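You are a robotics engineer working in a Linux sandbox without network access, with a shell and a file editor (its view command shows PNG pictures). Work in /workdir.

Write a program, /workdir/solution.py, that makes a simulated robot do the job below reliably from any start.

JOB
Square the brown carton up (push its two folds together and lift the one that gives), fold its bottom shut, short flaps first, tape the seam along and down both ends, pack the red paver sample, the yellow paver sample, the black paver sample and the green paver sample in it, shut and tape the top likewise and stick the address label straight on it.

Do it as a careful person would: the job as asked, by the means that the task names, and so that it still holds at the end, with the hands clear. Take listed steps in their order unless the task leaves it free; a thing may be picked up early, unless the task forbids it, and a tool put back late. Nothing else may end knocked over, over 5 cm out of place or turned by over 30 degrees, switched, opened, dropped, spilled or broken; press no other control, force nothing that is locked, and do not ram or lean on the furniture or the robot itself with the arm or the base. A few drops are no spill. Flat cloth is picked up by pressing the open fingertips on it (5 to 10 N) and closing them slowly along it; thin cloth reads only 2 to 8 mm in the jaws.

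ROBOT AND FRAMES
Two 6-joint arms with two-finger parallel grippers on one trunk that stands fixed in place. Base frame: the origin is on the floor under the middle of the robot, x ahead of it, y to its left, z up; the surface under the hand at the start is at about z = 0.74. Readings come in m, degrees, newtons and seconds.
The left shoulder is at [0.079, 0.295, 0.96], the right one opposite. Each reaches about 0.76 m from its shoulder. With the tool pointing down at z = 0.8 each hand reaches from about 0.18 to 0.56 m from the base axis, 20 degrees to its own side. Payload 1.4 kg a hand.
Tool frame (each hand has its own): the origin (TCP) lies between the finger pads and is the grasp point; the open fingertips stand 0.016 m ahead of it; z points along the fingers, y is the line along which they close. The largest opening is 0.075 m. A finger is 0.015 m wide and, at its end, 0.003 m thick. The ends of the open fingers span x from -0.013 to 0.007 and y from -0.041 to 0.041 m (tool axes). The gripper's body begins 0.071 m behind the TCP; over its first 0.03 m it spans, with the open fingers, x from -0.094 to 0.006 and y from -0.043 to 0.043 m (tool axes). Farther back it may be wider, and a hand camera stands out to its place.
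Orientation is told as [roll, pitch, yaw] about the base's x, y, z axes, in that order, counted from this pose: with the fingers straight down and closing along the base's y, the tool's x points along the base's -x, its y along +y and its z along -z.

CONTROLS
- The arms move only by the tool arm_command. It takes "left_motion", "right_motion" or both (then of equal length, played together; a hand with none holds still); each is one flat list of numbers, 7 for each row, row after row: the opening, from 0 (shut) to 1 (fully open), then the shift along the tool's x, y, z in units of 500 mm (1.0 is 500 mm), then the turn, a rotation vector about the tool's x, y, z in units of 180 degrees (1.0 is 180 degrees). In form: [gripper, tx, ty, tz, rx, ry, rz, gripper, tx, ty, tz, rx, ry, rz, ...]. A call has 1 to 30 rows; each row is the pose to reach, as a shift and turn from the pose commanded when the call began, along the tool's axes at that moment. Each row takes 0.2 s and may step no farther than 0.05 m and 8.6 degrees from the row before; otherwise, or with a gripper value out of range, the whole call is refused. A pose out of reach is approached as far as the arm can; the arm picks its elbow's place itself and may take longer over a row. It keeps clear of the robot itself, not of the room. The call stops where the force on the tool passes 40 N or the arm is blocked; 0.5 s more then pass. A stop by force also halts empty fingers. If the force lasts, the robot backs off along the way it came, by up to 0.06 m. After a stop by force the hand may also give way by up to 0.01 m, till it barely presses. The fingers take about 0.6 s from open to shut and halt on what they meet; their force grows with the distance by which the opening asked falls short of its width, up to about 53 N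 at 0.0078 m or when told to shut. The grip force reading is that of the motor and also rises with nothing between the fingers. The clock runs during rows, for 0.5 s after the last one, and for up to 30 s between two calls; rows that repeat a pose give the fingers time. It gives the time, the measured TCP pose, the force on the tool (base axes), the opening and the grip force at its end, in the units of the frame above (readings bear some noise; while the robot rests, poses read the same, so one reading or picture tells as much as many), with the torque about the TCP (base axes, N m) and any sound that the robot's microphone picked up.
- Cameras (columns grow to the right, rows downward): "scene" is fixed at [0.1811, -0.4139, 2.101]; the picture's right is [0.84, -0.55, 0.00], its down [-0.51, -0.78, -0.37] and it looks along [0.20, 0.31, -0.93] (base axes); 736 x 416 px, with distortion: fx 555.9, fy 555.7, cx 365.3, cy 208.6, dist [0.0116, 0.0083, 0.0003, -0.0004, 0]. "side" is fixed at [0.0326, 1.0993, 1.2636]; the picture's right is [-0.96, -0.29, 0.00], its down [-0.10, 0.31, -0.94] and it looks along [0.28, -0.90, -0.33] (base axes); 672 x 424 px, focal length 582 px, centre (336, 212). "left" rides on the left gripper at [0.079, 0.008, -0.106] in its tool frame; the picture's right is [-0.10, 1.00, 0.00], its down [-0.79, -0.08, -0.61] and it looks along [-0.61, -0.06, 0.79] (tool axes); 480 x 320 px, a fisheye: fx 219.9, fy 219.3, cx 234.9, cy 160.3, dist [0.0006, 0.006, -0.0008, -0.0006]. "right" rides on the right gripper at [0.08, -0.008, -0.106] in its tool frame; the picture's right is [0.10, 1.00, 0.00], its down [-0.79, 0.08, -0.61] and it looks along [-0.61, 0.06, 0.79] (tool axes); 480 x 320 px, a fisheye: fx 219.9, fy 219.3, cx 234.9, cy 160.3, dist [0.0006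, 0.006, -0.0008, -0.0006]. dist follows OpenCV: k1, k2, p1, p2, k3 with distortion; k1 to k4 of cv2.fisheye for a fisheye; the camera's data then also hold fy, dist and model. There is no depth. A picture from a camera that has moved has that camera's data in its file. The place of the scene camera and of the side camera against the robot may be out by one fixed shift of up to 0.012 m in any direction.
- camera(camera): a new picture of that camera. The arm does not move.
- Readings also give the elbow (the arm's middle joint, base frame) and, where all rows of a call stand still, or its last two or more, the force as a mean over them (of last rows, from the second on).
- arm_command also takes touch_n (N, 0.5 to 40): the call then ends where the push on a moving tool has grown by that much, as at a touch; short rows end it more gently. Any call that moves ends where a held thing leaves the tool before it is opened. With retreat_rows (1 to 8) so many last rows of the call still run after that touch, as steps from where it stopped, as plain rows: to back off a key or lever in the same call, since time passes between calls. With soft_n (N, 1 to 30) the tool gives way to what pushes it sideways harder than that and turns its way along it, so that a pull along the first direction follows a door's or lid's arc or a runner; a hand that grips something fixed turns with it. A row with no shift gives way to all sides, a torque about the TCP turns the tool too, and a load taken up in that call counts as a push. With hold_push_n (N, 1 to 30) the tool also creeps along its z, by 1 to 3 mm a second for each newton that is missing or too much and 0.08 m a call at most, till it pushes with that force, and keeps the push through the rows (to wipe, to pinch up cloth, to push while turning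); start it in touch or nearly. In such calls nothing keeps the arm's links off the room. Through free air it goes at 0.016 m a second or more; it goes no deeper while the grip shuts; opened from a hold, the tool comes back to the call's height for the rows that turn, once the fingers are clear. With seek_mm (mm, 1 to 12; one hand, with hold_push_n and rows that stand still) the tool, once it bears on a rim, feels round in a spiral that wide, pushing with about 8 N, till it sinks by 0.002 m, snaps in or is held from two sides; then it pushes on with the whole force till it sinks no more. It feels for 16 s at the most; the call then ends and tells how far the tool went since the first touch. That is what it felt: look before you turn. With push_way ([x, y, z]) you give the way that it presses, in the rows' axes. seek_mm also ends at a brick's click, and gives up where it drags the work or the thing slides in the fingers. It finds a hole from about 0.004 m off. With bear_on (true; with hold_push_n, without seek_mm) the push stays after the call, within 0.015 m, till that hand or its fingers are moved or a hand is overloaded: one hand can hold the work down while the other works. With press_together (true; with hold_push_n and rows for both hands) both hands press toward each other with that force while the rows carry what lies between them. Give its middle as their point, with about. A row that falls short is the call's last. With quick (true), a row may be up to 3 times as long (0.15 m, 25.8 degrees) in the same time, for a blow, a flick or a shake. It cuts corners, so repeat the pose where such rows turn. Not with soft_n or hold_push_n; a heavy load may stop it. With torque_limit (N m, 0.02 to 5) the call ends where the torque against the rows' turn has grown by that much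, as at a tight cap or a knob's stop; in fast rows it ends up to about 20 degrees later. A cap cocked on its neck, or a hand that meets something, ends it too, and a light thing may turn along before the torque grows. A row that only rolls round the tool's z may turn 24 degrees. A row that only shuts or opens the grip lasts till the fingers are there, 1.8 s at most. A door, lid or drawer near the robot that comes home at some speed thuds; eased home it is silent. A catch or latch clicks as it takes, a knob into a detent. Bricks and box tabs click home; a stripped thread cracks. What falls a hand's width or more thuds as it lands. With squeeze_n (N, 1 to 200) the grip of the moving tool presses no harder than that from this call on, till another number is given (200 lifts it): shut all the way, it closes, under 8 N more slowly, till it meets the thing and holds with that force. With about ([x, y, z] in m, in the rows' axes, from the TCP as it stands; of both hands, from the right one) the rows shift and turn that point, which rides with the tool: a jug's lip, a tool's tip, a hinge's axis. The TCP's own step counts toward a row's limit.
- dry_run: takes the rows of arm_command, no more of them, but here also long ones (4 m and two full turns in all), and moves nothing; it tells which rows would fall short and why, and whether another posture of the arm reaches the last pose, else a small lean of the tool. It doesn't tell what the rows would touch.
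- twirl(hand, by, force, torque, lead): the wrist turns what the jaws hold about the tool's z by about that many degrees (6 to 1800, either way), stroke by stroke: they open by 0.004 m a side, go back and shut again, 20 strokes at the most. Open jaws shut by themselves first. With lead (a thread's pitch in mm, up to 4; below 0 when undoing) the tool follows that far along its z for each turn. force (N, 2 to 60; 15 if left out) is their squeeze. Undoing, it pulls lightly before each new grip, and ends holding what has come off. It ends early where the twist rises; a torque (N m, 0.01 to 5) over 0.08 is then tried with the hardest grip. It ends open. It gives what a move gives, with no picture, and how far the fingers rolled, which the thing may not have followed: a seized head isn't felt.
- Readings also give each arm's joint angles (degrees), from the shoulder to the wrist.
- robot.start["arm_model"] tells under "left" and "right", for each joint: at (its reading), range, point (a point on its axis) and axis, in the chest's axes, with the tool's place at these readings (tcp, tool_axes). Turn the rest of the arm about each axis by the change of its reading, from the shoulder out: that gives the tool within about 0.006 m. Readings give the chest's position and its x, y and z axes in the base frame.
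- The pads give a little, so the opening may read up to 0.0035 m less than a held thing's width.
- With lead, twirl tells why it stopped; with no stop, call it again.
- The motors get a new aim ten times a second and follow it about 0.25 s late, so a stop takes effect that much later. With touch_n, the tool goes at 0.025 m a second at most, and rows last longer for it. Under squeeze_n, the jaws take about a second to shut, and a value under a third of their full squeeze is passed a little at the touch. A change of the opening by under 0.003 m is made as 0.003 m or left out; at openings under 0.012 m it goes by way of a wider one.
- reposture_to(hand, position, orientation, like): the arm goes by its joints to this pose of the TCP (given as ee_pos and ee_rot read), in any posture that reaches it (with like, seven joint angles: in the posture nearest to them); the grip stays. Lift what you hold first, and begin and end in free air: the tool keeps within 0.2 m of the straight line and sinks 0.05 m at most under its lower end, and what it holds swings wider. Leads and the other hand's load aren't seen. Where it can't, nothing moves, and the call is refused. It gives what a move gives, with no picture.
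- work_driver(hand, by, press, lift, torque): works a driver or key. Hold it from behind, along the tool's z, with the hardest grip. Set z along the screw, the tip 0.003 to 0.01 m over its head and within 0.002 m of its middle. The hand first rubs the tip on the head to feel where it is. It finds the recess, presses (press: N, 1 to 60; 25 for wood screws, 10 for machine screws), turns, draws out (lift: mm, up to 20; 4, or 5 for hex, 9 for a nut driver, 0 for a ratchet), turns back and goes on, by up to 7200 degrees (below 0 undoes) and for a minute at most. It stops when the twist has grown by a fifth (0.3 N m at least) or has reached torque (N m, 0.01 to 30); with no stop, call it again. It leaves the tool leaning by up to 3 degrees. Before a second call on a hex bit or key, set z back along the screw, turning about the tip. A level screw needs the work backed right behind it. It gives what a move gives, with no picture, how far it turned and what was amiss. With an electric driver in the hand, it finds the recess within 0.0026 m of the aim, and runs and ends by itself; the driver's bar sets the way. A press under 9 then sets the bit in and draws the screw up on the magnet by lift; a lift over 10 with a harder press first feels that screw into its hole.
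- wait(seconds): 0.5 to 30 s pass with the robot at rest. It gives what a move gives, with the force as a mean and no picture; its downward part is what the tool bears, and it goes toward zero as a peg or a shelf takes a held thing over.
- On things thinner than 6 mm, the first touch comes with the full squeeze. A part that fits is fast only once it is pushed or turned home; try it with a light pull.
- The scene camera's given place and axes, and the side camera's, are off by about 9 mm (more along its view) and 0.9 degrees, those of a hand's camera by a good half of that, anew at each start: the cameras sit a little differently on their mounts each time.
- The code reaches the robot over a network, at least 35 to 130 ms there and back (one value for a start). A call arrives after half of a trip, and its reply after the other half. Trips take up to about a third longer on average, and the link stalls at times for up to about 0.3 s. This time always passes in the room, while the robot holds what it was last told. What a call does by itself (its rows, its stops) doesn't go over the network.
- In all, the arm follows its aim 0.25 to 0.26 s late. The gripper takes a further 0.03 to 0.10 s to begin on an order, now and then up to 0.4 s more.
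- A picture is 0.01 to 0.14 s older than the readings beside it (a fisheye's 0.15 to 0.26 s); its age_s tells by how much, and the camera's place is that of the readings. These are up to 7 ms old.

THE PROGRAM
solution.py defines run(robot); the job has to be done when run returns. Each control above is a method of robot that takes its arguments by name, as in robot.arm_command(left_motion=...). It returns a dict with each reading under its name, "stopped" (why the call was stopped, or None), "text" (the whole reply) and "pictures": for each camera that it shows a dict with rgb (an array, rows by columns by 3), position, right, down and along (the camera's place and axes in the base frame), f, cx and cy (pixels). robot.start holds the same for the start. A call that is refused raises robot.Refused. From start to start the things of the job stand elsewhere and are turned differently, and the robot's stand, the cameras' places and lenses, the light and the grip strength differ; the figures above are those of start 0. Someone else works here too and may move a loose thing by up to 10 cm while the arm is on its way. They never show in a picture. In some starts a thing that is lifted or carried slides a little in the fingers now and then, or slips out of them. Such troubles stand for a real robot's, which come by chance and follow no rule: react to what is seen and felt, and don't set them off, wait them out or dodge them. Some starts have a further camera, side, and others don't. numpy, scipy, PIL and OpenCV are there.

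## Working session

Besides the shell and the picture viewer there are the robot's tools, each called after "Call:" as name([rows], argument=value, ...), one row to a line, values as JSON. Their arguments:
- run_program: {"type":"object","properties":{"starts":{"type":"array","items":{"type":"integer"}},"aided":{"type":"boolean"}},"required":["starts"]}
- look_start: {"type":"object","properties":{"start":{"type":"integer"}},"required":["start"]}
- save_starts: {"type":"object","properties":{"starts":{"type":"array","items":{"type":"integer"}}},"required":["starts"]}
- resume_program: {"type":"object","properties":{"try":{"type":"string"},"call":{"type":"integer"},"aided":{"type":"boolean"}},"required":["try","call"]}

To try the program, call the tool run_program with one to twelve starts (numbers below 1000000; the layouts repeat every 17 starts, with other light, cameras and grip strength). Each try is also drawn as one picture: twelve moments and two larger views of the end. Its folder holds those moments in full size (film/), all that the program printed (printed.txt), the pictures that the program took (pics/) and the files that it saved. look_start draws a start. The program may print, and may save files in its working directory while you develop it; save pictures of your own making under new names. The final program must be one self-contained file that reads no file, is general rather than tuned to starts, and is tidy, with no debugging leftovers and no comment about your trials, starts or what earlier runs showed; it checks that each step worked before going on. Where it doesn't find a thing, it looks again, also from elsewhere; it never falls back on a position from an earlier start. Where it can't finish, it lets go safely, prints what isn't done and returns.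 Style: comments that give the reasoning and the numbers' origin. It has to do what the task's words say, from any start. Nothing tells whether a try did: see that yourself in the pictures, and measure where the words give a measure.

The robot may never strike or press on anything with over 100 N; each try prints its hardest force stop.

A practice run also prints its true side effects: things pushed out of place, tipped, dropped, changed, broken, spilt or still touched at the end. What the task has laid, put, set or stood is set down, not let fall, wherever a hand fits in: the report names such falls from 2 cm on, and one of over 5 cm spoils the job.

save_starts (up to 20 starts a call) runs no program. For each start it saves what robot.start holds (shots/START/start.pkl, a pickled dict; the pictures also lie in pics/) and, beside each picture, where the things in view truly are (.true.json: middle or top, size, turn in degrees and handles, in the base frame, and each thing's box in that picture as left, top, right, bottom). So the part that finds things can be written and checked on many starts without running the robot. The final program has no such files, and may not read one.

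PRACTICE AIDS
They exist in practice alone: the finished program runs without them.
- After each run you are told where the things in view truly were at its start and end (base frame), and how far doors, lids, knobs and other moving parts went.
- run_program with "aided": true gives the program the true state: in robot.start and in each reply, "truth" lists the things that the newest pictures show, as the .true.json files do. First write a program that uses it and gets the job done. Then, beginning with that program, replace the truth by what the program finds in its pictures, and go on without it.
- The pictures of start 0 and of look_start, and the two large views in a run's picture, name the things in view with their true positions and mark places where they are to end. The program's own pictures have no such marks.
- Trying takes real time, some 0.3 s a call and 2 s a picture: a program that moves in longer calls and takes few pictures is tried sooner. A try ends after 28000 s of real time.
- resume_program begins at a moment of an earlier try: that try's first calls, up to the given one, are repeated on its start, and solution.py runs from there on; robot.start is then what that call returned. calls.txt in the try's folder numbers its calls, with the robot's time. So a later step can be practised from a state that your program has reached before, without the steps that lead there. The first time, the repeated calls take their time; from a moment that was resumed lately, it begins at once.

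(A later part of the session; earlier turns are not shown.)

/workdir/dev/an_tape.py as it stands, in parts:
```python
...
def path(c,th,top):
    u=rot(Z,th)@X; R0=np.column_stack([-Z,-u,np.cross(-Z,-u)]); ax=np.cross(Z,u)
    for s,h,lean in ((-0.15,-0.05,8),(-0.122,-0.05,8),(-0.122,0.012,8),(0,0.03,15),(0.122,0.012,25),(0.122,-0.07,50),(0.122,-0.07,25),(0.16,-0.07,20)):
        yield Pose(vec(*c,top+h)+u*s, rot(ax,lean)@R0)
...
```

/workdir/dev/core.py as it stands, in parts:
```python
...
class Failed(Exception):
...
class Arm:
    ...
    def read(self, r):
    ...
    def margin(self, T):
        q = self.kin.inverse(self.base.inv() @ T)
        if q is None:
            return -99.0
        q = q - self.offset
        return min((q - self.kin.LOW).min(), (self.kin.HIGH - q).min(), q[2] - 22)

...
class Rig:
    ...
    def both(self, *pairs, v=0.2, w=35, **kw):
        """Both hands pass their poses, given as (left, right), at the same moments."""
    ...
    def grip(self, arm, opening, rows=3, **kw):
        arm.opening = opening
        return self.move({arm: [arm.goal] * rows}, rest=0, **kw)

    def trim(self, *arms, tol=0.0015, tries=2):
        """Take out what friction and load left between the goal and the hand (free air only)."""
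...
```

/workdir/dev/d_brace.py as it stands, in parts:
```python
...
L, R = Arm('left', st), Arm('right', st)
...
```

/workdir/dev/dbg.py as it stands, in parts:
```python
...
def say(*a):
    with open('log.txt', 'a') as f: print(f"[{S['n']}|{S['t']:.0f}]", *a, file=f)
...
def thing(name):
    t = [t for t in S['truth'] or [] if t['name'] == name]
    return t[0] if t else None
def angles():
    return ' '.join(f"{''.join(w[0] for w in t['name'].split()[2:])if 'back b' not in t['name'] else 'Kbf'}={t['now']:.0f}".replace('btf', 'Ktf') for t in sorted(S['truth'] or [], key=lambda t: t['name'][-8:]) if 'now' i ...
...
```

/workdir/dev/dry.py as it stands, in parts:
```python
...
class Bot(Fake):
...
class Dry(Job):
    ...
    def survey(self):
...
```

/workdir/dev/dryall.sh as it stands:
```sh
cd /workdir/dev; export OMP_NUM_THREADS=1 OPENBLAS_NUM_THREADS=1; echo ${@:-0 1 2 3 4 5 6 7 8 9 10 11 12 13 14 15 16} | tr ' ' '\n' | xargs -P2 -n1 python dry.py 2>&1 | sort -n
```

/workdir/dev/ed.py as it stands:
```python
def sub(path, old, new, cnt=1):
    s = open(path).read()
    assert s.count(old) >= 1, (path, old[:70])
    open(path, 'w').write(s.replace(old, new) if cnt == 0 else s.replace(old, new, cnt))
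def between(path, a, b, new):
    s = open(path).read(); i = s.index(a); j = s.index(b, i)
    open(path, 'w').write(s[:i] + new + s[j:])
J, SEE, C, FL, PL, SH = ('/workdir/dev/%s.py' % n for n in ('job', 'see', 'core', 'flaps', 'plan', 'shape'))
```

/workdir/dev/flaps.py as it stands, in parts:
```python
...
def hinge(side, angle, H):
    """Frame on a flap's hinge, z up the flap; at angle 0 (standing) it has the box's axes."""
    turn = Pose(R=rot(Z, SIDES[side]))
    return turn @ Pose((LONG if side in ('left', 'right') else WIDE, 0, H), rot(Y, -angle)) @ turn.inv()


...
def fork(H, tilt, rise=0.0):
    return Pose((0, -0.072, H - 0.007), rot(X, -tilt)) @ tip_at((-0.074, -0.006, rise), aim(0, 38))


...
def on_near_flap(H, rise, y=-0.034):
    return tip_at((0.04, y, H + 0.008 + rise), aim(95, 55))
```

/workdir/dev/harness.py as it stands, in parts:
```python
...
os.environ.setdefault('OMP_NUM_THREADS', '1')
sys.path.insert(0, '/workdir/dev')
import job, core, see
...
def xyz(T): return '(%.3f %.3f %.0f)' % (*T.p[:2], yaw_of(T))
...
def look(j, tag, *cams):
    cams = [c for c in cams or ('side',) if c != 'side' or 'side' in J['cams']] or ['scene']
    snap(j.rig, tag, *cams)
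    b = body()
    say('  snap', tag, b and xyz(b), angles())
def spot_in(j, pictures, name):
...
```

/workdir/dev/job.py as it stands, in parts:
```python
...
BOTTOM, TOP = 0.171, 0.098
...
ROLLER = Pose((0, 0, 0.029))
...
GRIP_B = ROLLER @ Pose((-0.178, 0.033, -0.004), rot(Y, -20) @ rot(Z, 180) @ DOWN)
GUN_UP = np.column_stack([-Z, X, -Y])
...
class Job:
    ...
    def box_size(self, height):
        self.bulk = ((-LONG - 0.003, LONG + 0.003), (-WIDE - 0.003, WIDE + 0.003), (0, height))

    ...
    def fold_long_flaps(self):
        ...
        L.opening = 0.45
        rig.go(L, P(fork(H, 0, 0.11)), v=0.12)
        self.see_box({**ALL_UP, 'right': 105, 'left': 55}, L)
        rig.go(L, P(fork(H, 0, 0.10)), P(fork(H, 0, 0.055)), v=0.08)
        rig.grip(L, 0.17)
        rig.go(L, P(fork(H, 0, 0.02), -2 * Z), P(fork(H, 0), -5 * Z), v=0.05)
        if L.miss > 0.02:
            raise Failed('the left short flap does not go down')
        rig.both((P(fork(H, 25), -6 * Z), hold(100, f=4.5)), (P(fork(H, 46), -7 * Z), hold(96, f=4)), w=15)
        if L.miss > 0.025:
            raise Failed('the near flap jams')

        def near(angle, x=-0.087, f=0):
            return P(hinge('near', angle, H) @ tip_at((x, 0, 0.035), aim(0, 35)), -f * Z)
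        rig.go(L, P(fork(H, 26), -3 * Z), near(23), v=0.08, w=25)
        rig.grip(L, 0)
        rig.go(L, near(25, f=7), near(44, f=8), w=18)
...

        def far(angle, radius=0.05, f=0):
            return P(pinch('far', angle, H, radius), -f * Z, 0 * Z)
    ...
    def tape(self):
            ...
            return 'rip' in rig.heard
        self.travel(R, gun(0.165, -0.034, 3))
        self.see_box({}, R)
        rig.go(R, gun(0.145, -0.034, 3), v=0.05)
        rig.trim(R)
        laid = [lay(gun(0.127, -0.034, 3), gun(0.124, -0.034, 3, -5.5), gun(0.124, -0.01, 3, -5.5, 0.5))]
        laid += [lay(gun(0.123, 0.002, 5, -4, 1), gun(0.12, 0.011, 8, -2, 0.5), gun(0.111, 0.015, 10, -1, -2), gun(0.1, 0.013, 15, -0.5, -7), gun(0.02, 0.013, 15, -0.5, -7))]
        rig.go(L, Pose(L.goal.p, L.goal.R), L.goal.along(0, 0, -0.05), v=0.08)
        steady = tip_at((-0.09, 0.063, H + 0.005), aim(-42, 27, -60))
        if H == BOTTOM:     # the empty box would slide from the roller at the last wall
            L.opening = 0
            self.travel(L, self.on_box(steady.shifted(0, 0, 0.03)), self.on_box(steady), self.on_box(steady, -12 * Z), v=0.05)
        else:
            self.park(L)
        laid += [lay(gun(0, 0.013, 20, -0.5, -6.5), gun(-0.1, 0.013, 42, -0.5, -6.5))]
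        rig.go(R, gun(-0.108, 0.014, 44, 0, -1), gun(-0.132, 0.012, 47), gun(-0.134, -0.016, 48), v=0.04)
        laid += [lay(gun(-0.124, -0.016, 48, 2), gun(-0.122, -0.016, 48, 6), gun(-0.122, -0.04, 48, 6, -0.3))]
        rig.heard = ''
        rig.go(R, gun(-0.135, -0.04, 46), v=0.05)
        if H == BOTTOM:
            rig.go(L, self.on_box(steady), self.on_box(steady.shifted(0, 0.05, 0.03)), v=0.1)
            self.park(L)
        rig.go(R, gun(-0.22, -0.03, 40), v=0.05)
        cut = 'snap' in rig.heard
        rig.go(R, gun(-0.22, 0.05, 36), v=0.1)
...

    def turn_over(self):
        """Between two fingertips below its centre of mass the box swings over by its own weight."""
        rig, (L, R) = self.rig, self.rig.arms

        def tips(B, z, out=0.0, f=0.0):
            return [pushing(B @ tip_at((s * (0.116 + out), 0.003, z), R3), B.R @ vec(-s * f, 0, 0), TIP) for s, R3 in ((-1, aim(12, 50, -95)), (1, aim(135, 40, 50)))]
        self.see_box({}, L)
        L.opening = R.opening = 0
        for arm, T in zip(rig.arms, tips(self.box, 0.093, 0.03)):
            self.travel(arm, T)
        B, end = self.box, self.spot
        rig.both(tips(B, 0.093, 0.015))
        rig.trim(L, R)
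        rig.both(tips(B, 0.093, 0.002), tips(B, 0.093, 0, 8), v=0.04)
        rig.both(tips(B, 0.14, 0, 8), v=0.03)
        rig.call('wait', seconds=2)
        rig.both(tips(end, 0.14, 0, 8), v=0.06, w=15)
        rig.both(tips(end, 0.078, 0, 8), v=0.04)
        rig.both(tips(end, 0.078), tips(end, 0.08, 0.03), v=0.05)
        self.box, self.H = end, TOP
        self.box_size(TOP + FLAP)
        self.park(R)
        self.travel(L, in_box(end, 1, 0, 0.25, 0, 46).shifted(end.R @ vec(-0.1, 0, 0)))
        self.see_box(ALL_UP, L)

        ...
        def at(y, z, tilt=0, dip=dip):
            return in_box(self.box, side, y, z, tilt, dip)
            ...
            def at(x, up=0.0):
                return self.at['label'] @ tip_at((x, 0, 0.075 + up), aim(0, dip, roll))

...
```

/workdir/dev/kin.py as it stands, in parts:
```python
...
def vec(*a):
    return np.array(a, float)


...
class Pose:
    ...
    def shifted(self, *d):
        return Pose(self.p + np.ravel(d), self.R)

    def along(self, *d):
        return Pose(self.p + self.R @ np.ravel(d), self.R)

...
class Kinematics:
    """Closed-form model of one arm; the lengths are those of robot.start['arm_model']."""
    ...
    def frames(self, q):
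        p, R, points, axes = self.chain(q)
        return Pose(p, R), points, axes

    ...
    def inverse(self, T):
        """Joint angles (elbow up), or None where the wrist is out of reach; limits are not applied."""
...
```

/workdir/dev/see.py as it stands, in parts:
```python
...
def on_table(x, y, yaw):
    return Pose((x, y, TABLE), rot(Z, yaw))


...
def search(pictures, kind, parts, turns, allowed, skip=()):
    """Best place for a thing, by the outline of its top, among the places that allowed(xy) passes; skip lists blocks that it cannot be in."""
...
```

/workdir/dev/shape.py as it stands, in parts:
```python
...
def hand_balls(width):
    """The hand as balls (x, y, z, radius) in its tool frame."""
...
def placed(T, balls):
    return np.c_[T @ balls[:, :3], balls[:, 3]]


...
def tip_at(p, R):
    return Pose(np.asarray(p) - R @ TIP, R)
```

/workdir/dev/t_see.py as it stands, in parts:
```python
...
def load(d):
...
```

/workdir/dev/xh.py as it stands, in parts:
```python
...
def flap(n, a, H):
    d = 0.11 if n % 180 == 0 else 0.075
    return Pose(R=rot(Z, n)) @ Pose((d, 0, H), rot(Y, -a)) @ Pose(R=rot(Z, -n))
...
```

```bash
cd /workdir/dev; cat > /tmp/e1.py <<'EOF'
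import sys; sys.path.insert(0,'/workdir/dev')
from ed import *
between(J, "        rig.both((P(fork(H, 25), -6 * Z), hold(100, f=4.5))", "        def far(angle, radius=0.05, f=0):", '''        rig.go(L, P(fork(H, 25), -6 * Z), P(fork(H, 48), -7 * Z), w=15)
        if L.miss > 0.025:
            raise Failed('the near flap jams')

        def near(angle, x=-0.087, f=0, out=0.0):
            return P(hinge('near', angle, H) @ tip_at((x, -out, 0.042), aim(0, 35)), -f * Z)
        # The least rub would lift the light box, so the jaws open wide before they go up the flap.
        rig.go(L, P(fork(H, 30), -5 * Z), w=25)
        L.opening = 0.6
        rig.go(L, P(fork(H, 30, 0.004).along(0, -0.011, 0), -2 * Z), near(20, out=0.004), near(19), v=0.05)
        rig.grip(L, 0)
        rig.go(L, near(22, f=7), near(44, f=8), w=18)
        R.opening = 0.85
        rig.go(R, hold(85, 0.045, 0), hold(85, 0.045, 0).shifted(0, 0, 0.03), P(tip_at((0.085, 0.03, H + 0.1), aim(115, 48, 6))), v=0.12)
        R.opening = 0
        rig.go(L, near(70, f=8), w=18)
        # Only on a flap this low does a fingertip hold by friction; on a steeper one it pushes the box away.
        rig.go(R, P(on_near_flap(H, 0.07, -0.04)), P(on_near_flap(H, 0.04, -0.028)), v=0.12)
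        rig.trim(R)
        rig.both((near(70, f=8), P(on_near_flap(H, 0.02, -0.028))), (near(70, f=1), P(on_near_flap(H, 0.012, -0.028), (0, 1, -7))), v=0.04)
        L.opening = 0.25
        rig.go(L, near(70, out=0.003), near(70, -0.135, out=0.003), near(55, -0.145).shifted(0, 0, 0.04), v=0.05)
        rig.go(R, P(on_near_flap(H, -0.002, -0.028), -13 * Z), v=0.04)
        if R.miss > 0.018:
            raise Failed('the near flap does not go down')

''')
sub('/workdir/dev/harness.py', "say('  snap', tag, b and xyz(b), angles())", "say('  snap', tag, b and xyz(b)[:-1] + ' z%.0f)' % (1000 * thing('brown carton left wall')['centre'][2]), angles())")
EOF
python /tmp/e1.py; timeout 500 bash dryall.sh 6 9 2>&1 | tail -12
```

```text
6 (0.43 -0.08 -52) (0.47 -0.15 -80) (0.54 -0.54 40) t 676 cpu 21 puts 4 nudges 0 slides 5 fold_right_flap:624r=1 tape:761fix=8 
9 (0.41 -0.08 -52) (0.45 -0.09 -70) (0.42 -0.45 55) t 716 cpu 26 puts 6 nudges 0 slides 5 take:261fix=4 fold_long_flaps:692fix=0 tape:755fix=0 tape:757fix=0 tape:761fix=3 
```

Call:
resume_program(try="066_start40", call=191, aided=true)

```text
start 40: the program ran to its end; ended at 424 s after 134 calls; force stops 0; side effects: none; picture: runs/069_start40/film.png
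truly, at the start (base frame, m): brown carton middle [0.504, -0.159, 0.742], turned -110.0 degrees; paver sample middle [0.539, 0.232, 0.757], turned 59.0 degrees; brown carton inside top [0.464, -0.144, 0.818], turned -110.0 degrees; paver sample middle [0.411, 0.155, 0.757], turned -96.0 degrees; paver sample middle [0.396, 0.244, 0.757], turned 97.0 degrees; paver sample middle [0.548, 0.123, 0.757], turned 46.0 degrees; address label middle [0.693, 0.14, 0.815], turned -77.0 degrees; brown carton left bottom flap middle [0.439, -0.097, 0.748], turned to 0.0 degrees (shut 90.0, open 0.0); brown carton front bottom flap middle [0.423, -0.129, 0.742], turned to 0.0 degrees (shut 90.0, open 0.0); brown carton back bottom flap middle [0.371, -0.27, 0.751], turned to 0.0 degrees (shut 90.0, open 0.0); brown carton right bottom flap middle [0.362, -0.304, 0.744], turned to -0.0 degrees (shut 90.0, open 0.0); brown carton left wall middle [0.516, -0.126, 0.748], turned to 2.0 degrees (shut 90.0, open 0.0); brown carton back wall middle [0.452, -0.3, 0.751], turned to 178.0 degrees (shut 90.0, open 0.0); label feeder middle [0.718, 0.146, 0.777], turned -77.0 degrees; brown carton left top flap middle [0.593, -0.155, 0.748], turned to 0.0 degrees (shut 90.0, open 0.0); brown carton front top flap middle [0.585, -0.189, 0.742], turned to 0.0 degrees (shut 90.0, open 0.0)
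truly, at the end (base frame, m): brown carton middle [0.381, -0.101, 0.864], turned -51.0 degrees; paver sample middle [0.539, 0.232, 0.757], turned 59.0 degrees; brown carton inside top [0.441, -0.053, 0.906], turned -51.0 degrees; paver sample middle [0.411, 0.155, 0.757], turned -96.0 degrees; paver sample middle [0.396, 0.244, 0.757], turned 97.0 degrees; paver sample middle [0.548, 0.123, 0.757], turned 46.0 degrees; address label middle [0.693, 0.14, 0.815], turned -77.0 degrees; red tape gun middle [0.596, -0.365, 0.768], turned 81.0 degrees; cement brick middle [0.865, -0.575, 0.845], turned -92.0 degrees; leaflet middle [0.887, -0.168, 0.873], turned -96.0 degrees; cement brick middle [0.86, -0.57, 0.775], turned -87.0 degrees; brown carton right wall middle [0.512, -0.14, 0.864], turned to 89.5 degrees (shut 90.0, open 0.0); brown carton right bottom flap middle [0.488, -0.11, 0.908], turned to 90.0 degrees (shut 90.0, open 0.0); brown carton back bottom flap middle [0.472, -0.029, 0.912], turned to 90.2 degrees (shut 90.0, open 0.0); brown carton back wall middle [0.501, -0.005, 0.864], turned to 90.5 degrees (shut 90.0, open 0.0); brown carton front bottom flap middle [0.411, -0.077, 0.912], turned to 90.3 degrees (shut 90.0, open 0.0)
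truly, parts that move: brown carton left bottom flap turns from 90 (shut) to 0 (open) degrees: 0 at the start, 0 to 105.4 on the way, 90 at the end; brown carton front bottom flap turns from 90 (shut) to 0 (open) degrees: 0 at the start, -0.5 to 90.3 on the way, 90.3 at the end; brown carton back bottom flap turns from 90 (shut) to 0 (open) degrees: 0 at the start, -9 to 90.3 on the way, 90.2 at the end; brown carton right bottom flap turns from 90 (shut) to 0 (open) degrees: -0 at the start, -0 to 117.6 on the way, 90 at the end; brown carton left wall turns from 90 (shut) to 0 (open) degrees: 2 at the start, 2 to 93 on the way, 89.5 at the end; brown carton back wall turns from 90 (shut) to 0 (open) degrees: 178 at the start, 87 to 178 on the way, 90.5 at the end; brown carton left top flap turns from 90 (shut) to 0 (open) degrees: 0 at the start, 0 to 1.1 on the way, 1 at the end; brown carton front top flap turns from 90 (shut) to 0 (open) degrees: 0 at the start, -0.7 to 2.6 on the way, 2.6 at the end
FAILED 6 tape the bottom ['tape:764', 'put:291', 'find:142', 'views:116', 'travel:178'] Failed('the right hand ran into something')
```

```bash
cd /workdir; python dev/show.py 0 G:67
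```

```text
/workdir/runs/069_start40
[191|0] resumed /workdir/runs/066_start40/ck_05.key 0.00019999999999997797
[191|0] === STEP 5 fold the bottom shut long
[192|256] G:664 l e[6 2 1] F[2 1 0] w33.9 r e[3 -4 -11] F[2 4 3] w46.4 | .427 -.056 -49 z864 lw89 rbf116 lbf57 Kbf-6
[195|256] FIT see_box:153 guess (.419 -.059 -48) got (.420 -.057 -49) [-6. 9.] share .99 true (.427 -.056 -49) ([.368, -.106, .864], -48.0,
[196|259] G:666 l e[2 -2 2] F[-2 0 -1] w33.9 r e[3 -4 -11] F[3 4 4] w46.4 | .427 -.056 -49 z864 lw89 rbf116 lbf57 Kbf-6
[198|260] G:667 l e[2 -1 2] F[1 -1 0] w13.0 r e[3 -4 -11] F[3 4 4] w46.4 | .427 -.057 -48 z864 lw89 rbf116 lbf57 Kbf-6
[200|262] G:668 l e[1 -2 5] F[-4 -1 8] w13.0 r e[3 -4 -11] F[3 3 4] w46.4 | .427 -.057 -48 z864 lw89 rbf116 lbf101 Kbf-6
[202|267] G:671 l e[3 2 1] F[-2 -1 8] w12.8 r e[3 -4 -11] F[3 3 3] w46.1 | .427 -.057 -48 z864 lw89 rbf116 lbf105 fbf42 Kbf-6
[204|269] G:678 l e[3 -1 3] F[2 0 6] w12.2 r e[3 -4 -11] F[1 3 3] w46.1 | .427 -.057 -48 z864 lw89 rbf116 lbf104 fbf25 Kbf-6
[206|271] G:680 l e[2 3 -2] F[0 0 -1] w45.2 r e[3 -5 -11] F[3 3 3] w46.4 | .433 -.051 -53 z864 lw93 rbf116 lbf73 fbf18 Kbf-6
[208|273] G:681 l e[4 2 -1] F[2 -1 1] w2.6 r e[2 -5 -11] F[1 3 3] w46.1 | .427 -.053 -49 z866 lw92 rbf118 lbf72 fbf17 Kbf-6
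[210|276] G:682 l e[7 14 12] F[-9 -2 18] w8.1 r e[4 6 -9] F[1 3 2] w46.4 | .448 -.039 -48 z869 lw93 rbf117 lbf74 fbf22 Kbf-6 Ktf9
[212|279] G:684 l e[16 13 18] F[-1 0 10] w2.9 r e[-2 3 0] F[3 5 2] w64.1 | .450 -.059 -50 z873 lw93 rbf117 lbf76 fbf24 Kbf-6
[214|281] G:686 l e[9 7 0] F[1 0 7] w2.6 | .440 -.051 -51 z864 lw92 rbf89 lbf87 fbf66 Kbf-9
[216|284] G:688 l e[9 7 0] F[2 1 7] w2.6 r e[-2 -1 4] F[0 1 1] | .440 -.051 -51 z864 lw92 rbf89 lbf87 fbf66 Kbf-9
[218|285] G:689 l e[9 7 0] F[3 1 6] w2.6 r e[-2 2 5] F[0 -1 -1] | .440 -.051 -51 z864 lw92 rbf89 lbf87 fbf66 Kbf-9
[220|286] G:689 l e[9 7 0] F[2 1 7] w2.6 r e[0 1 4] F[-1 -3 -2] | .440 -.051 -51 z864 lw92 rbf89 lbf87 fbf66 Kbf-9
[222|289] G:690 l e[9 9 1] F[1 1 0] w2.6 r e[-3 -3 0] F[0 -1 7] | .442 -.050 -51 z864 lw92 rbf89 lbf87 fbf66 Kbf-9
[224|292] G:692 l e[4 2 3] F[1 1 0] w18.6 r e[-3 -3 0] F[1 -1 7] | .442 -.050 -51 z864 lw92 rbf89 lbf87 fbf66 Kbf-9
[226|294] G:693 r e[-3 -2 0] F[1 -1 12] | .442 -.050 -51 z864 lw92 rbf90 lbf90 fbf90 Kbf-9
[228|297] G:700 l e[0 1 4] F[-4 -1 -2] w52.5 r e[-3 -2 0] F[1 0 12] | .442 -.050 -51 z864 lw92 rbf90 lbf90 fbf90 Kbf-9
[231|297] FIT see_box:153 guess (.420 -.057 -49) got (.432 -.050 -51) [-11. 9.] share .96 true (.442 -.050 -51) ([.383, -.1, .864], -51.0,
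[232|299] G:702 l e[1 0 6] F[1 0 2] w52.5 r e[-2 -2 0] F[0 0 12] | .442 -.050 -51 z864 lw92 rbf90 lbf90 fbf90 Kbf-9
[234|301] G:703 l e[1 2 6] F[0 1 1] w2.6 r e[-2 -3 -1] F[1 0 13] | .441 -.050 -51 z864 lw92 rbf90 lbf90 fbf90
[236|306] G:706 l e[3 -2 2] F[-4 -1 3] w2.6 r e[-3 -3 -1] F[1 -1 12] | .442 -.052 -51 z864 lw90 rbf90 lbf90 fbf90 Kbf69
[238|308] G:709 l e[5 0 5] F[1 0 0] w2.6 r e[-2 -2 0] F[0 1 12] | .443 -.052 -51 z864 lw90 rbf90 lbf90 fbf90 Kbf38
[240|309] G:710 l e[5 0 5] F[0 0 -1] w22.6 r e[-2 -2 0] F[1 1 12] | .443 -.052 -51 z864 lw90 rbf90 lbf90 fbf90 Kbf34
[242|311] G:711 l e[4 2 4] F[0 0 -1] w22.6 r e[-2 -2 0] F[1 1 12] | .443 -.052 -51 z864 lw90 rbf90 lbf90 fbf90 Kbf34
[244|314] G:716 l e[2 0 2] F[-1 0 0] w44.7 r e[-2 -3 0] F[1 0 12] | .443 -.052 -51 z864 lw90 rbf90 lbf90 fbf90 Kbf34
[246|316] G:717 l e[-6 0 -2] F[-1 0 14] w44.7 r e[-2 -3 -1] F[0 0 12] | .442 -.053 -51 z864 lw90 rbf90 lbf90 fbf90 Kbf90
[248|318] G:718 l e[-8 -2 -4] F[-1 0 17] w44.4 r e[-4 1 3] F[0 1 1] | .441 -.054 -51 z864 lw90 rbf90 lbf90 fbf90 Kbf90 | .441 -.054 -51 z864 lw90 rbf90 lbf90 fbf90 Kbf90
[252|320] checkpoint 06 call 252 real 279
[252|320] === STEP 6 tape the bottom
[254|327] take:254 l e[-8 -1 -4] F[-1 -1 16] w44.4 r e[-7 -2 4] F[-3 0 1] w52.5
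[256|327] SEE gun True (0.587 -0.618 24) err[-11, -4]), -1, 'tilt', 0) share 0.80
[257|329] take:258 l e[-8 -1 -4] F[-1 -1 16] w44.4 r e[-4 2 2] F[1 0 0] w52.5
[258|330] take:259 l e[-8 -1 -4] F[-1 0 17] w44.4 r e[-3 0 4] F[-9 2 1] w52.5
[259|332] take:259 l e[-8 -1 -4] F[-2 -1 18] w44.4 r e[-1 0 2] F[-3 1 2] w52.5
[260|333] take:261 l e[-8 -1 -4] F[-1 0 17] w44.4 r e[1 -2 0] F[1 1 0] w52.5
[261|335] take:263 l e[-8 -1 -4] F[0 0 16] w44.4 r e[-2 -2 -1] F[1 0 0] w52.5
[262|336] take:263 l e[-8 -1 -4] F[-1 0 17] w44.4 r e[-1 -1 0] F[-4 1 1] w52.5
[263|338] take:264 l e[-8 -1 -4] F[-1 0 16] w44.4 r e[-2 -1 0] F[-5 1 2] w22.0
[264|340] take:269 l e[-8 -1 -4] F[-2 0 18] w44.4 r e[-8 0 -10] F[-1 0 -6] w22.0
[266|347] tape:740 l e[-7 -1 -3] F[-2 0 16] w44.4 r e[-3 3 -9] F[2 3 -5] w22.0 |  lw90 rbf90 lbf90 fbf90 Kbf90
[269|347] FIT see_box:153 guess (.432 -.050 -51) got (.433 -.053 -51) [. 9.] share .99 true None ([.381, -.102, .864], -51.0, 90)
[270|349] tape:742 l e[-7 -1 -3] F[-1 -1 18] w44.4 r e[-1 3 -10] F[2 4 -2] w22.0 |  lw90 rbf90 lbf90 fbf90 Kbf90
[272|350] tape:743 l e[-7 -1 -3] F[-1 0 17] w44.4 r e[-3 3 -4] F[2 3 -4] w22.0 |  lw90 rbf90 lbf90 fbf90 Kbf90
[274|352] tape:743 l e[-7 -1 -3] F[-1 -1 17] w44.4 r e[-1 2 -4] F[1 2 -5] w22.0 |  lw90 rbf90 lbf90 fbf90 Kbf90
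[276|354] ODD arm_command ['heard: rip']
[276|354] tape:744 l e[-9 -1 -3] F[-2 0 18] w44.4 r e[-1 1 -5] F[7 3 -4] w22.0 rip |  lw90 rbf90 lbf90 fbf90 Kbf90
[278|360] ODD arm_command ['heard: rip, rip, rip']
[278|360] tape:745 l e[-8 -1 -3] F[0 -1 17] w44.4 r e[1 2 0] F[1 3 3] w22.0 rip, rip, rip |  lw90 rbf90 lbf90 fbf90 Kbf90
[280|363] tape:746 l e[3 -1 1] F[1 -1 0] w44.7 r e[1 2 0] F[2 2 3] w22.0 |  lw90 rbf90 lbf90 fbf90 Kbf90
[282|368] tape:750 l e[2 -1 -1] F[0 0 13] r e[1 2 1] F[1 3 4] w22.0 |  lw90 rbf90 lbf90 fbf90 Kbf90
[284|375] ODD arm_command ['heard: rip, rip, rip, rip']
[284|375] tape:753 l e[2 -1 -1] F[0 -1 13] r e[1 0 2] F[4 -3 0] w22.0 rip, rip, rip, rip |  lw90 rbf90 lbf90 fbf90 Kbf90
[286|376] ODD arm_command ['right hand out of reach, approached as far as the arm can: row 3 (row 3: the arm would meet the other arm; short by 0.007 m and 1.0 degrees)']
[286|376] tape:754 l e[2 -1 -1] F[0 0 12] r e[37 0 41] F[4 -5 -6] w22.0 |  lw90 rbf90 lbf90 fbf90 Kbf90
[288|378] ODD arm_command ['heard: snap']
[288|378] tape:755 l e[2 -1 -1] F[-1 -1 12] r e[70 -4 42] F[0 0 -2] w22.0 snap |  lw90 rbf90 lbf90 fbf90 Kbf90
[290|380] ODD arm_command ['heard: rip']
[290|380] tape:757 l e[2 -1 -2] F[0 -1 13] r e[42 0 56] F[1 0 0] w22.0 rip |  lw90 rbf90 lbf90 fbf90 Kbf90
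[292|383] ODD arm_command ['heard: rip']
[292|383] tape:759 l e[2 -1 0] F[0 0 2] rip |  lw90 rbf90 lbf90 fbf90 Kbf90
[294|388] tape:760 l e[3 -6 3] F[-1 2 0] |  lw90 rbf90 lbf90 fbf90 Kbf90
[296|390] ODD arm_command ['heard: snap']
[296|390] tape:761 r e[35 0 48] F[4 -5 -6] w22.0 snap |  lw90 rbf90 lbf90 fbf90 Kbf90
[298|392] tape:763 r e[40 4 43] F[0 -1 -4] w22.0 |  lw90 rbf90 lbf90 fbf90 Kbf90
[300|399] ODD arm_command ['right hand out of reach, approached as far as the arm can: row 16 (row 16: the arm is stretched; short by 0.028 m and 5.0 degrees)']
[301|399] ODD arm_command ['right hand out of reach, approached as far as the arm can: row 1 (row 1: the arm is stretched; short by 0.01 m and 2.0 degrees)']
[301|399] put:286 r e[-172 456 271] F[-1 -2 -4] w22.0
[302|400] ODD arm_command ['right hand out of reach, approached as far as the arm can: row 1 (row 1: the arm is stretched; short by 0.027 m and 7.0 degrees)']
[302|400] put:287 r e[-172 455 269] F[-2 -2 -4] w22.0
[303|401] ODD arm_command ['right hand out of reach, approached as far as the arm can: row 1 (row 1: the arm is stretched; short by 0.015 m and 8.0 degrees)']
[303|401] put:287 r e[-170 454 268] F[0 2 -2] w22.0
[304|402] ODD arm_command ['right hand out of reach, approached as far as the arm can: row 1 (row 1: the arm is stretched; short by 0.01 m and 0.0 degrees)']
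[304|402] put:288 r e[-174 439 336] F[1 2 -2] w22.0
[305|404] ODD arm_command ['right hand out of reach, approached as far as the arm can: row 10 (row 10: the arm is stretched; short by 0.004 m and 1.0 degrees)', 'heard: thud']
[305|404] put:289 r e[-79 583 309] F[-2 -3 0] w52.8 thud
[306|406] put:290 r e[-111 537 184] F[-2 -2 -2] w52.8
[308|406] SEE gun False (0.585 -0.610 25) err[-52, -387]), -60, 'tilt', 176) share 0.34
[309|409] find:142 l e[3 -5 0] F[0 2 1]
[311|409] SEE gun False (0.585 -0.610 25) err[-52, -387]), -60, 'tilt', 176) share 0.29
[312|412] find:142 l e[1 -5 5] F[0 -1 -1]
[313|414] ODD arm_command ['right hand out of reach, approached as far as the arm can: row 9 (row 9: joint 4 at its end (1 is at the shoulder); short by 0.014 m and 5.0 degrees)']
[313|414] find:142 r e[211 399 26] F[3 4 -2] w52.8
[315|414] SEE gun False (0.585 -0.610 25) err[-52, -387]), -60, 'tilt', 176) share 0.48
[316|415] ODD arm_command ['right hand out of reach, approached as far as the arm can: row 2 (row 2: joint 4 at its end (1 is at the shoulder); short by 0.029 m and 6.0 degrees)']
[316|415] find:142 r e[150 565 37] F[3 4 -2] w52.8
[317|418] find:142 l e[2 -5 -2] F[0 0 0]
[319|418] SEE gun False (0.585 -0.610 25) err[-52, -387]), -60, 'tilt', 176) share 0.62
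[320|422] find:142 l e[1 -5 3] F[-1 -1 0]
[321|424] find:142 r e[0 0 0] F[4 5 -4] w52.8 STOP stopped in row 7 (right hand): the arm was blocked (forearm on something outside); the com
[321|424] line 291, in put |  rbf90 fbf90 Kbf90
[325|424] end real 683
```

```bash
cd /workdir; grep -l "would meet" runs/*/trace.txt | wc -l; grep -hoE "\(row [0-9]+: [^)]*\)" runs/*/trace.txt | sed -E 's/row [0-9]+: //; s/; short.*//' | sort | uniq -c; grep -E "^286 " runs/069_start40/trace.txt | cut -c1-1500; grep -E "^(28[5-8]) " runs/069_start40/calls.txt; cat dev/dry.py
```

```text
3
      3 (joint 4 at its end (1 is at the shoulder)
      6 (the arm is stretched
      3 (the arm would meet the other arm
      4 (the arm would meet the robot's body
286 arm_command {} time_s: 375.8; left_ee_pos: [0.4283, 0.0628, 0.9244]; left_ee_rot: [-59.7, -29.6, -17.3]; left_ft_force: [0.1, 0.1, 12.5]; left_ft_torque: [-0.21, 0.09, -0.04]; left_grip_width: 0.0; left_grasp_force: 33.5; left_joint angles: [13.6, 31.5, 0.0, 95.3, 29.3, 28.6, -6.6]; left_elbow: [0.2129, 0.2628, 1.185]; right_ee_pos: [0.3165, 0.1145, 1.0813]; right_ee_rot: [-68.1, -44.8, 101.1]; right_ft_force: [-1.5, -6.4, -5.5]; right_ft_torque: [0.17, 0.23, 0.11]; right_grip_width: 0.022; right_grasp_force: 49.7; right_joint angles: [73.9, 10.8, 0.0, 101.1, 0.1, 134.8, -27.2]; right_elbow: [0.079, -0.233, 1.2193]; right hand out of reach, approached as far as the arm can: row 3 (row 3: the arm would meet the other arm; short by 0.007 m and 1.0 degrees); right joints allow a turn about the tool's z of: [0.0, -10.0]; chest position: [-0.0001, -0.0, 0.9602]; chest axes: [[1.0, 0.0, 0.0001], [0.0, 1.0, 0.0], [-0.0001, 0.0, 1.0]]; stops so far: 2, the hardest at 40 N
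285 374.6 s camera
286 375.8 s arm_command
287 375.9 s camera
288 378.5 s arm_command
"""Offline run of the whole job on the known layouts with a perfect robot and perfect sight."""
import sys, pickle, time, traceback; sys.path.insert(0, '/workdir/dev')
import job, dbg
from job import *
from fake import Fake
LAY = pickle.load(open('/workdir/dev/layouts.pkl', 'rb'))
GUESS = {9: (0.24, 0.72), 13: (0.24, 0.72), 14: (0.31, 0.78), 15: (0.21, 0.68), 16: (0.25, 0.72)}
class Pic:
    free = np.ones((2, 2), np.float32); colour = np.zeros((2, 2, 3), np.float32)
    def sample(self, im, P): return np.zeros(P.shape[:-1])
class Bot(Fake):
    def reply(self, **kw):
        r = super().reply(**kw)
        for s in self.T:
            if self.w[s] < 1e-6 and getattr(self, 'job', None):
                f = sys._getframe(1); name = None
                while f:
                    if f.f_code.co_name == 'take' and f.f_locals['arm'].side == s: name = f.f_locals['name']
                    f = f.f_back
                a = getattr(self.job.rig, s); name = name or (a in self.job.held and self.job.held[a][0])
                if name: r[s + '_grip_width'] = 0.022 if name == 'gun' else 0.045
        return r
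    def sync(self): pass
    def arm_command(self, **kw):
        self.rig = None; r = super().arm_command(**kw); r['heard'] = 'rip snap'; return r
def nocarry(a, Q, fixed):
    C, r = body_balls(a, Q); n = len(hand_balls(0))
    g = np.where((r < 0.01) | ((np.arange(len(r)) >= n) & (r < 0.04)), 1, C[..., 2] - TABLE + 0.01 - r).min()
    return min(g, *(min(from_block(np.c_[c, r], T, h).min() for c in C) for T, h in fixed))
def watch(j, bot):
    rig, move = j.rig, j.rig.move; bot.seen = []
    def spy(paths, **kw):
        r = move(paths, **kw)
        f = sys._getframe(1)
        while f and (not f.f_code.co_filename.endswith('job.py') or f.f_code.co_name in ('travel', 'park', 'release', 'lay')): f = f.f_back
        if f and hasattr(j, 'wall'):
            fixed = j.blocks('box', 'carton', 'gun', *PAVERS, *['label'] * (f.f_code.co_name == 'label')) + [PLATFORM]
            n = max(map(len, paths.values())); idx = sorted({*range(0, n, 2), n - 1})
            Q = {a: np.array([a.joints_for(paths[a][min(i, len(paths[a]) - 1)] if a in paths else a.goal) for i in idx]) for a in rig.arms}
            B = [body_balls(a, Q[a]) for a in rig.arms]
            gap = min(between(*[np.c_[C[i], r] for C, r in B]) for i in range(len(idx)))
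            bot.seen.append((f'{f.f_code.co_name}:{f.f_lineno}', {a.side: int(a.kin.room(Q[a]).min()) for a in paths}, gap, bot.t, min(nocarry(a, Q[a], fixed) for a in paths)))
        for a in rig.arms: a.q = a.joints_for(a.goal)
        return r
    rig.move = spy
class Dry(Job):
    def look(self, *a): return [Pic()]
    def find(self, name, *a):
        return True
    def see_tube(self, F, corner, *a): return F, corner
    def see_box(self, flaps, *a, corner=None): return corner or 0
    def survey(self):
        T, lim = LAY[self.lay]; self.edge, self.wall = lim or GUESS[self.lay]; p = list(PAVERS)
        self.at['gun'] = on_table(0.53, -0.57, 10).along(0.1415, -0.051, 0)
        for t in T:
            x, y = t['centre'][:2]
            if t['name'] == 'paver sample': self.at[p.pop(0)] = on_table(x, y, t['yaw'] + 90)
            if t['name'] == 'address label': self.at['label'] = on_table(x, y, t['yaw'] + 90)
            if t['name'] == 'brown carton': self.at['carton'] = on_table(x, y, t['yaw'])
            if t['name'] == 'red tape gun': self.at['gun'] = on_table(x, y, t['yaw']).along(0.1415, -0.051, 0)
        self.rig.park()
job.fit = lambda pictures, kind, shape, guess, extra=(), **k: Fit(guess, [e[0] for e in extra], 1, 1)
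def dry(lay, verbose=True):
    bot = Bot(pickle.load(open('/workdir/shots/9/start.pkl', 'rb'))); j = Dry(bot); j.lay = lay; bot.job, bot.rig = j, j.rig; t0 = time.time(); err = ''; watch(j, bot)
    try:
        for name, step in j.steps(): step()
    except Failed as e: err = 'FAILED %s %s: %s' % (name, [f'{f.name}:{f.lineno}' for f in traceback.extract_tb(e.__traceback__) if f.filename.endswith('job.py')], e)
    except Exception: err = traceback.format_exc()[-700:]
    f = lambda T: '(%.2f %.2f %.0f)' % (*T.p[:2], yaw_of(T))
    bad = {}
    for n, m, gap, t, g in bot.seen:
        for k, v, lim in [(s[0], v, 10) for s, v in m.items()] + [('gap', int(gap * 1000), 20), ('fix', int(g * 1000), 10)]:
            if v < lim: bad[n + k] = min(v, bad.get(n + k, 99))
    print(lay, f(j.spot), f(j.flat_spot), hasattr(j, 'gun_spot') and f(j.gun_spot), 't', round(bot.t), 'cpu', round(time.time() - t0), 'puts', sum(l[0].startswith('put') for l in bot.seen) // 4, 'nudges', sum(l[0].startswith('nudge') for l in bot.seen), 'slides', sum(l[0].startswith('slide') for l in bot.seen), ' '.join(f'{k}={v}' for k, v in bad.items()), err, flush=True)
    return bot, j
if __name__ == '__main__':
    for lay in map(int, sys.argv[1:]): dry(lay)
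```

```bash
cd /workdir/dev; cat > an_guard.py <<'EOF'
import re, glob
from job import *
K = {s: Kinematics(s) for s in ('left', 'right')}
def seg(a, b, c, d):
    t = np.linspace(0, 1, 30)[:, None]
    return np.linalg.norm((a + t * (b - a))[:, None] - (c + t * (d - c)), axis=-1).min()
rows = []
for f in sorted(glob.glob('/workdir/runs/*/trace.txt')):
    for l in open(f):
        if 'arm_command' not in l[:20]: continue
        try: Q = {s: np.array(eval(re.search(s + r'_joint angles: (\[.*?\])', l).group(1)))[[0, 1, 3, 4, 5, 6]] for s in K}
        except Exception: continue
        pts = {}
        for s in K:
            T, P, A = K[s].frames(Q[s]); pts[s] = [P[1], P[2], P[3], P[4], T @ vec(-0.044, 0, -0.07), T.p]
        D = np.array([[seg(*pts['left'][i:i + 2], *pts['right'][j:j + 2]) for j in range(5)] for i in range(5)])
        rows.append(('would meet the other' in l, f.split('/')[-2], l.split()[0], D))
np.set_printoptions(linewidth=200)
for r in rows:
    if r[0]: print(r[1:3]); print((r[3] * 1000).round().astype(int))
ok = np.array([r[3] for r in rows if not r[0]]); print('min ok'); print((ok.min(0) * 1000).round().astype(int))
EOF
python an_guard.py; grep -n "would meet the robot" ../runs/*/trace.txt | grep -oE "^[^ ]+|(left|right) hand out[^;]*" | paste - -; sed -n 60,153p kin.py | head -60
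```

```text
('020_start9', '51')
[[395 368 385 393 425]
 [330 184 164 164 185]
 [332 184 164 155 155]
 [368 220 175 151 142]
 [416 289 228 164 142]]
('020_start9', '79')
[[368 357 394 421 503]
 [277 152 154 188 280]
 [277 141 139 147 229]
 [315 142 135 135 185]
 [377 179 141 141 185]]
('069_start40', '286')
[[515 264 196 162 162]
 [515 264 198 137 128]
 [584 367 311 215 154]
 [553 395 349 258 178]
 [499 386 348 265 183]]
min ok
[[368 235 169 145 145]
 [257 148 148 140 133]
 [223 142 138 141 154]
 [186 143 131 115  92]
 [186 152 131 109  45]]
../runs/062_start44/trace.txt:47:47	left hand out of reach, approached as far as the arm can: row 19 (row 19: the arm would meet the robot's body
../runs/062_start44/trace.txt:48:48	left hand out of reach, approached as far as the arm can: row 1 (row 1: the arm would meet the robot's body
../runs/062_start44/trace.txt:49:49	left hand out of reach, approached as far as the arm can: row 1 (row 1: the arm would meet the robot's body
../runs/062_start44/trace.txt:50:50	left hand out of reach, approached as far as the arm can: row 1 (row 1: the arm would meet the robot's body
    def inv(self):
        return Pose(-self.R.T @ self.p, self.R.T)

    def shifted(self, *d):
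        return Pose(self.p + np.ravel(d), self.R)

    def along(self, *d):
        return Pose(self.p + self.R @ np.ravel(d), self.R)

    def turned(self, axis, deg, about=None):
        R = rot(axis, deg)
        c = self.p if about is None else np.asarray(about, float)
        return Pose(c + R @ (self.p - c), R @ self.R)

    def toward(self, o, t):
        return Pose(self.p + t * (o.p - self.p), from_rotvec(t * rotvec(o.R @ self.R.T)) @ self.R)

    def gap(self, o):
        return np.linalg.norm(o.p - self.p), np.degrees(np.linalg.norm(rotvec(o.R @ self.R.T)))

    def __repr__(self):
        return '(%.4f %.4f %.4f | %.1f %.1f %.1f)' % (*self.p, *R_to_rpy(self.R))


class Kinematics:
    """Closed-form model of one arm; the lengths are those of robot.start['arm_model']."""
    SHOULDER, UPPER, FORE, FORE_UP, WRIST, HAND, HAND_X = 0.02, 0.264, 0.245, 0.06, 0.074, 0.1663, 0.044
    LOW = vec(-148, -88, 2, -88, 2, -118)
    HIGH = vec(173, 118, 175, 88, 178, 118)

    def __init__(self, side):
        self.s = -1.0 if side == 'left' else 1.0    # the left arm's readings are mirrored
        self.base = vec(0.06, -0.3 * self.s, 0.96)

    def chain(self, q):
        """For any number of postures: the tool's place and axes, and a point and the axis of every joint."""
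        s, q = self.s, np.moveaxis(np.asarray(q, float), -1, 0)
        R1 = spin(2, s * q[0])
        R2 = R1 @ spin(1, q[1])
        R3 = R2 @ spin(1, q[2] - 90)
        R4 = R3 @ spin(1, q[3])
        R5 = R4 @ spin(2, -s * (q[4] - 90))
        R6 = R5 @ spin(0, s * q[5]) @ spin(1, 90.0)
        p2 = self.base + R1[..., 0] * self.SHOULDER
        p3 = p2 + R2[..., 2] * self.UPPER
        p4 = p3 + R3 @ vec(self.FORE, 0, self.FORE_UP)
        p5 = p4 + R4[..., 0] * self.WRIST
        points = np.stack([self.base + 0 * p2, p2, p3, p4, p5, p5], -2)
        axes = np.stack([s * R1[..., 2], R1[..., 1], R1[..., 1], R1[..., 1], -s * R4[..., 2], s * R5[..., 0]], -2)
        return p5 + R6 @ vec(self.HAND_X, 0, self.HAND), R6, points, axes

    def frames(self, q):
        p, R, points, axes = self.chain(q)
        return Pose(p, R), points, axes

    def forward(self, q):
        return self.frames(q)[0]

    def jacobian(self, q):
        tool, points, axes = self.frames(q)
```

```bash
cd /workdir/dev; cat > d_steady.py <<'EOF'
exec(open('d_brace.py').read().split('for az, dip, roll in')[0])
t = np.linspace(0, 1, 8)[:, None]
def pts(a, T):
    q = a.kin.inverse(T)
    if q is None: return None
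    T, P, A = a.kin.frames(q); p = [P[2], P[3], P[4], T @ vec(-0.044, 0, -0.07), T.p]
    return np.array([a + t * (b - a) for a, b in zip(p, p[1:])])
OK = np.array([[148, 142, 140, 133], [142, 138, 131, 131], [140, 131, 115, 92], [133, 131, 92, 45]]) / 1000
def guard(a, b): return (np.linalg.norm(a[:, None, :, None] - b[None, :, None], axis=-1).min((2, 3)) - OK).min()
grip = ROLLER.inv() @ GRIP_B
H = BOTTOM
boxes = [on_table(x, y, yaw) for x, y, yaw in ((0.433, -0.053, -51), (0.39, -0.05, -50), (0.40, -0.116, -53), (0.44, -0.10, -50), (0.38, -0.08, -46))]
def gun(B, x, z, lean): return B @ Pose((x, 0, H + z), rot(Y, -lean) @ GUN_UP) @ grip
way = [(0.02, 0.013, 15), (-0.04, 0.013, 29), (-0.1, 0.013, 42), (-0.132, 0.012, 47), (-0.134, -0.016, 48), (-0.135, -0.04, 46)]
G = [[gun(B, *w) for w in way] for B in boxes]; PR = [[pts(R, T) for T in g] for g in G]
print([[int(R.margin(T)) for T in g] for g in G])
GB = [np.concatenate([np.r_[placed(T, hand_balls(0.022)), placed(T @ grip.inv(), GUN_BALLS)] for T in g]) for g in G]
def score(x, y, az, dip, roll):
    out = []
    for B, pr, gb in zip(boxes, PR, GB):
        T = B @ tip_at((x, y, H + 0.005), aim(az, dip, roll)); p = pts(L, T)
        if p is None: return None
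        out.append((int(1000 * min(guard(p, r) for r in pr)), int(min(L.margin(T), L.margin(T.shifted(0, 0, 0.03)))), int(1000 * between(placed(T, hand_balls(0)), gb))))
    return np.array(out)
print('old', score(-0.09, 0.063, -42, 27, -60).T)
res = []
for x in (-0.09, -0.05, -0.01, 0.03):
  for az in (-35, -45, -55, -65):
    for dip in (18, 24, 30, 38):
      for roll in (-90, -75, -60, -30, 60, 90):
        s = score(x, 0.063, az, dip, roll)
        if s is not None: res.append((min(s[:, 0].min(), 3 * (s[:, 1].min() - 3), 2 * s[:, 2].min()), (x, az, dip, roll), s.T))
for r in sorted(res, key=lambda r: -r[0])[:8]: print(r[0], r[1], *r[2])
EOF
python d_steady.py
```

```text
[[64, 61, 41, 34, 33, 34], [58, 55, 35, 29, 28, 29], [54, 52, 37, 29, 28, 30], [61, 56, 45, 37, 36, 37], [54, 51, 38, 30, 29, 30]]
old [[-7  5  9  6 18]
 [26 27 29 29 32]
 [32 32 32 32 32]]
-2 (-0.09, -45, 18, -90) [-2 10 16 14 26] [16 16 19 19 21] [34 34 34 34 34]
-3 (-0.09, -45, 18, -75) [-3  9 14 12 25] [16 17 19 19 21] [33 33 33 33 33]
-4 (-0.09, -45, 18, -60) [-4  9 12 10 23] [16 17 19 19 22] [33 33 33 33 33]
-4 (-0.09, -45, 24, -90) [-4 10 15 13 26] [22 22 24 24 26] [33 33 33 33 33]
-5 (-0.09, -35, 18, -90) [-5  0 10  9 18] [20 21 25 25 29] [28 28 28 28 28]
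-5 (-0.09, -35, 24, -90) [-5  1  8  6 16] [26 27 30 30 33] [20 20 20 20 20]
-5 (-0.09, -45, 18, -30) [-5  4  8  7 16] [16 17 20 20 23] [32 32 32 32 32]
-5 (-0.09, -45, 24, -75) [-5  9 13 11 25] [22 23 25 24 27] [33 33 33 33 33]
```

```bash
cd /workdir/dev; python - <<'EOF'
from ed import *
sub('dry.py', "            bot.seen.append((", "            if len(paths) == 2 or 1: gap = min(gap, 0.012 + min(guard(*[links(a, Q[a][i]) for a in rig.arms]) for i in range(len(idx))))\n            bot.seen.append((")
sub('dry.py', "def watch(j, bot):", '''t8 = np.linspace(0, 1, 8)[:, None]
def links(a, q):
    T, P, A = a.kin.frames(q); p = [P[2], P[3], P[4], T @ vec(-0.044, 0, -0.07), T.p]
    return np.array([a + t8 * (b - a) for a, b in zip(p, p[1:])])
OK = np.array([[148, 142, 140, 133], [142, 138, 131, 131], [140, 131, 115, 92], [133, 131, 92, 45]]) / 1000
def guard(a, b): return (np.linalg.norm(a[:, None, :, None] - b[None, :, None], axis=-1).min((2, 3)) - OK).min()
def watch(j, bot):''')
sub(J, "aim(-42, 27, -60))", "aim(-45, 22, -85))")
sub(J, "gun(-0.1, 0.013, 42, -0.5, -6.5))]", "gun(-0.1, 0.013, 36, -0.5, -6.5))]")
sub(J, "gun(-0.108, 0.014, 44, 0, -1), gun(-0.132, 0.012, 47), gun(-0.134, -0.016, 48)", "gun(-0.108, 0.014, 37, 0, -1), gun(-0.132, 0.012, 40), gun(-0.134, -0.016, 45)")
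sub(J, "gun(-0.124, -0.016, 48, 2), gun(-0.122, -0.016, 48, 6), gun(-0.122, -0.04, 48, 6, -0.3)", "gun(-0.124, -0.016, 45, 2), gun(-0.122, -0.016, 45, 6), gun(-0.122, -0.04, 46, 6, -0.3)")
EOF
cat > d_scan.py <<'EOF'
from dry import *
def scan(x, y, yaw, steps=('shut', 'tape', 'turn_over')):
    bot = Bot(pickle.load(open('/workdir/shots/9/start.pkl', 'rb'))); j = Dry(bot); j.lay = 9; bot.job, bot.rig = j, j.rig; watch(j, bot)
    j.survey(); j.wall, j.edge = 0.9, 0.2; j.at = {'gun': on_table(0.45, -0.5, 45)}; j.gun_spot = j.at['gun']; j.spot = j.box = on_table(x, y, yaw); j.corner = 90; j.box_size(BOTTOM + FLAP); err = ''
    try:
        for s in steps: getattr(j, s)()
    except Failed as e: err = str(e)[:40]
    bad = {}
    for n, m, gap, t, g in bot.seen:
        n = n.replace('fold_', '').replace('_flaps', '').replace('_flap', '')
        for k, v, lim in [(s[0], v, 12) for s, v in m.items()] + [('gap', int(gap * 1000) - 12, 14), ('fix', int(g * 1000), 0)]:
            if v < lim: bad[n.split(':')[0] + '.' + k] = min((v, n.split(':')[1]), bad.get(n.split(':')[0] + '.' + k, (99,)))
    print(x, y, yaw, ' '.join(f'{k}{v[1]}={v[0]}' for k, v in bad.items()), err, flush=True)
if __name__ == '__main__':
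    for x in map(float, sys.argv[1:]):
        for y in (-0.07, -0.11, -0.15):
            for yaw in (-44, -52): scan(x, y, yaw)
EOF
export OMP_NUM_THREADS=1; (python d_scan.py 0.37 0.43 > /tmp/a & python d_scan.py 0.40 > /tmp/b; wait); cat /tmp/a /tmp/b | sort
```

```text
0.37 -0.07 -44 long.fix668=-3 long.gap706=-2 turn_over.l778=6 
0.37 -0.07 -52 long.fix668=-3 long.gap706=-2 
0.37 -0.11 -44 long.fix668=-3 long.gap706=-1 turn_over.l778=2 the left hand finds no free way
0.37 -0.11 -52 long.fix668=-3 long.gap706=-2 
0.37 -0.15 -44 right.r611=11 right.gap635=1 left.gap641=8 long.fix668=-2 long.gap706=-1 turn_over.l778=-1 
0.37 -0.15 -52 long.fix668=-2 long.gap706=-2 turn_over.l791=9 
0.4 -0.07 -44 right.r624=10 long.gap706=-2 turn_over.l791=9 
0.4 -0.07 -52 long.gap706=-2 tape.gap754=9 
0.4 -0.11 -44 right.r624=8 right.gap635=8 long.gap706=-1 turn_over.l778=6 
0.4 -0.11 -52 long.gap706=-2 
0.4 -0.15 -44 right.r624=4 right.gap635=-4 left.gap641=3 long.gap706=-1 turn_over.l778=2 turn_over.r778=11 
0.4 -0.15 -52 long.gap706=-2 
0.43 -0.07 -44 right.r611=10 the right hand cannot reach (0.5418 -0.1
0.43 -0.07 -52 right.r624=9 long.gap706=-2 tape.gap754=4 
0.43 -0.11 -44 right.r611=6 the right hand cannot reach (0.5418 -0.1
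0.43 -0.11 -52 right.r624=9 long.gap706=-2 
0.43 -0.15 -44 right.r611=1 the right hand cannot reach (0.5418 -0.2
0.43 -0.15 -52 right.r624=6 right.gap635=10 long.gap706=-2 
```

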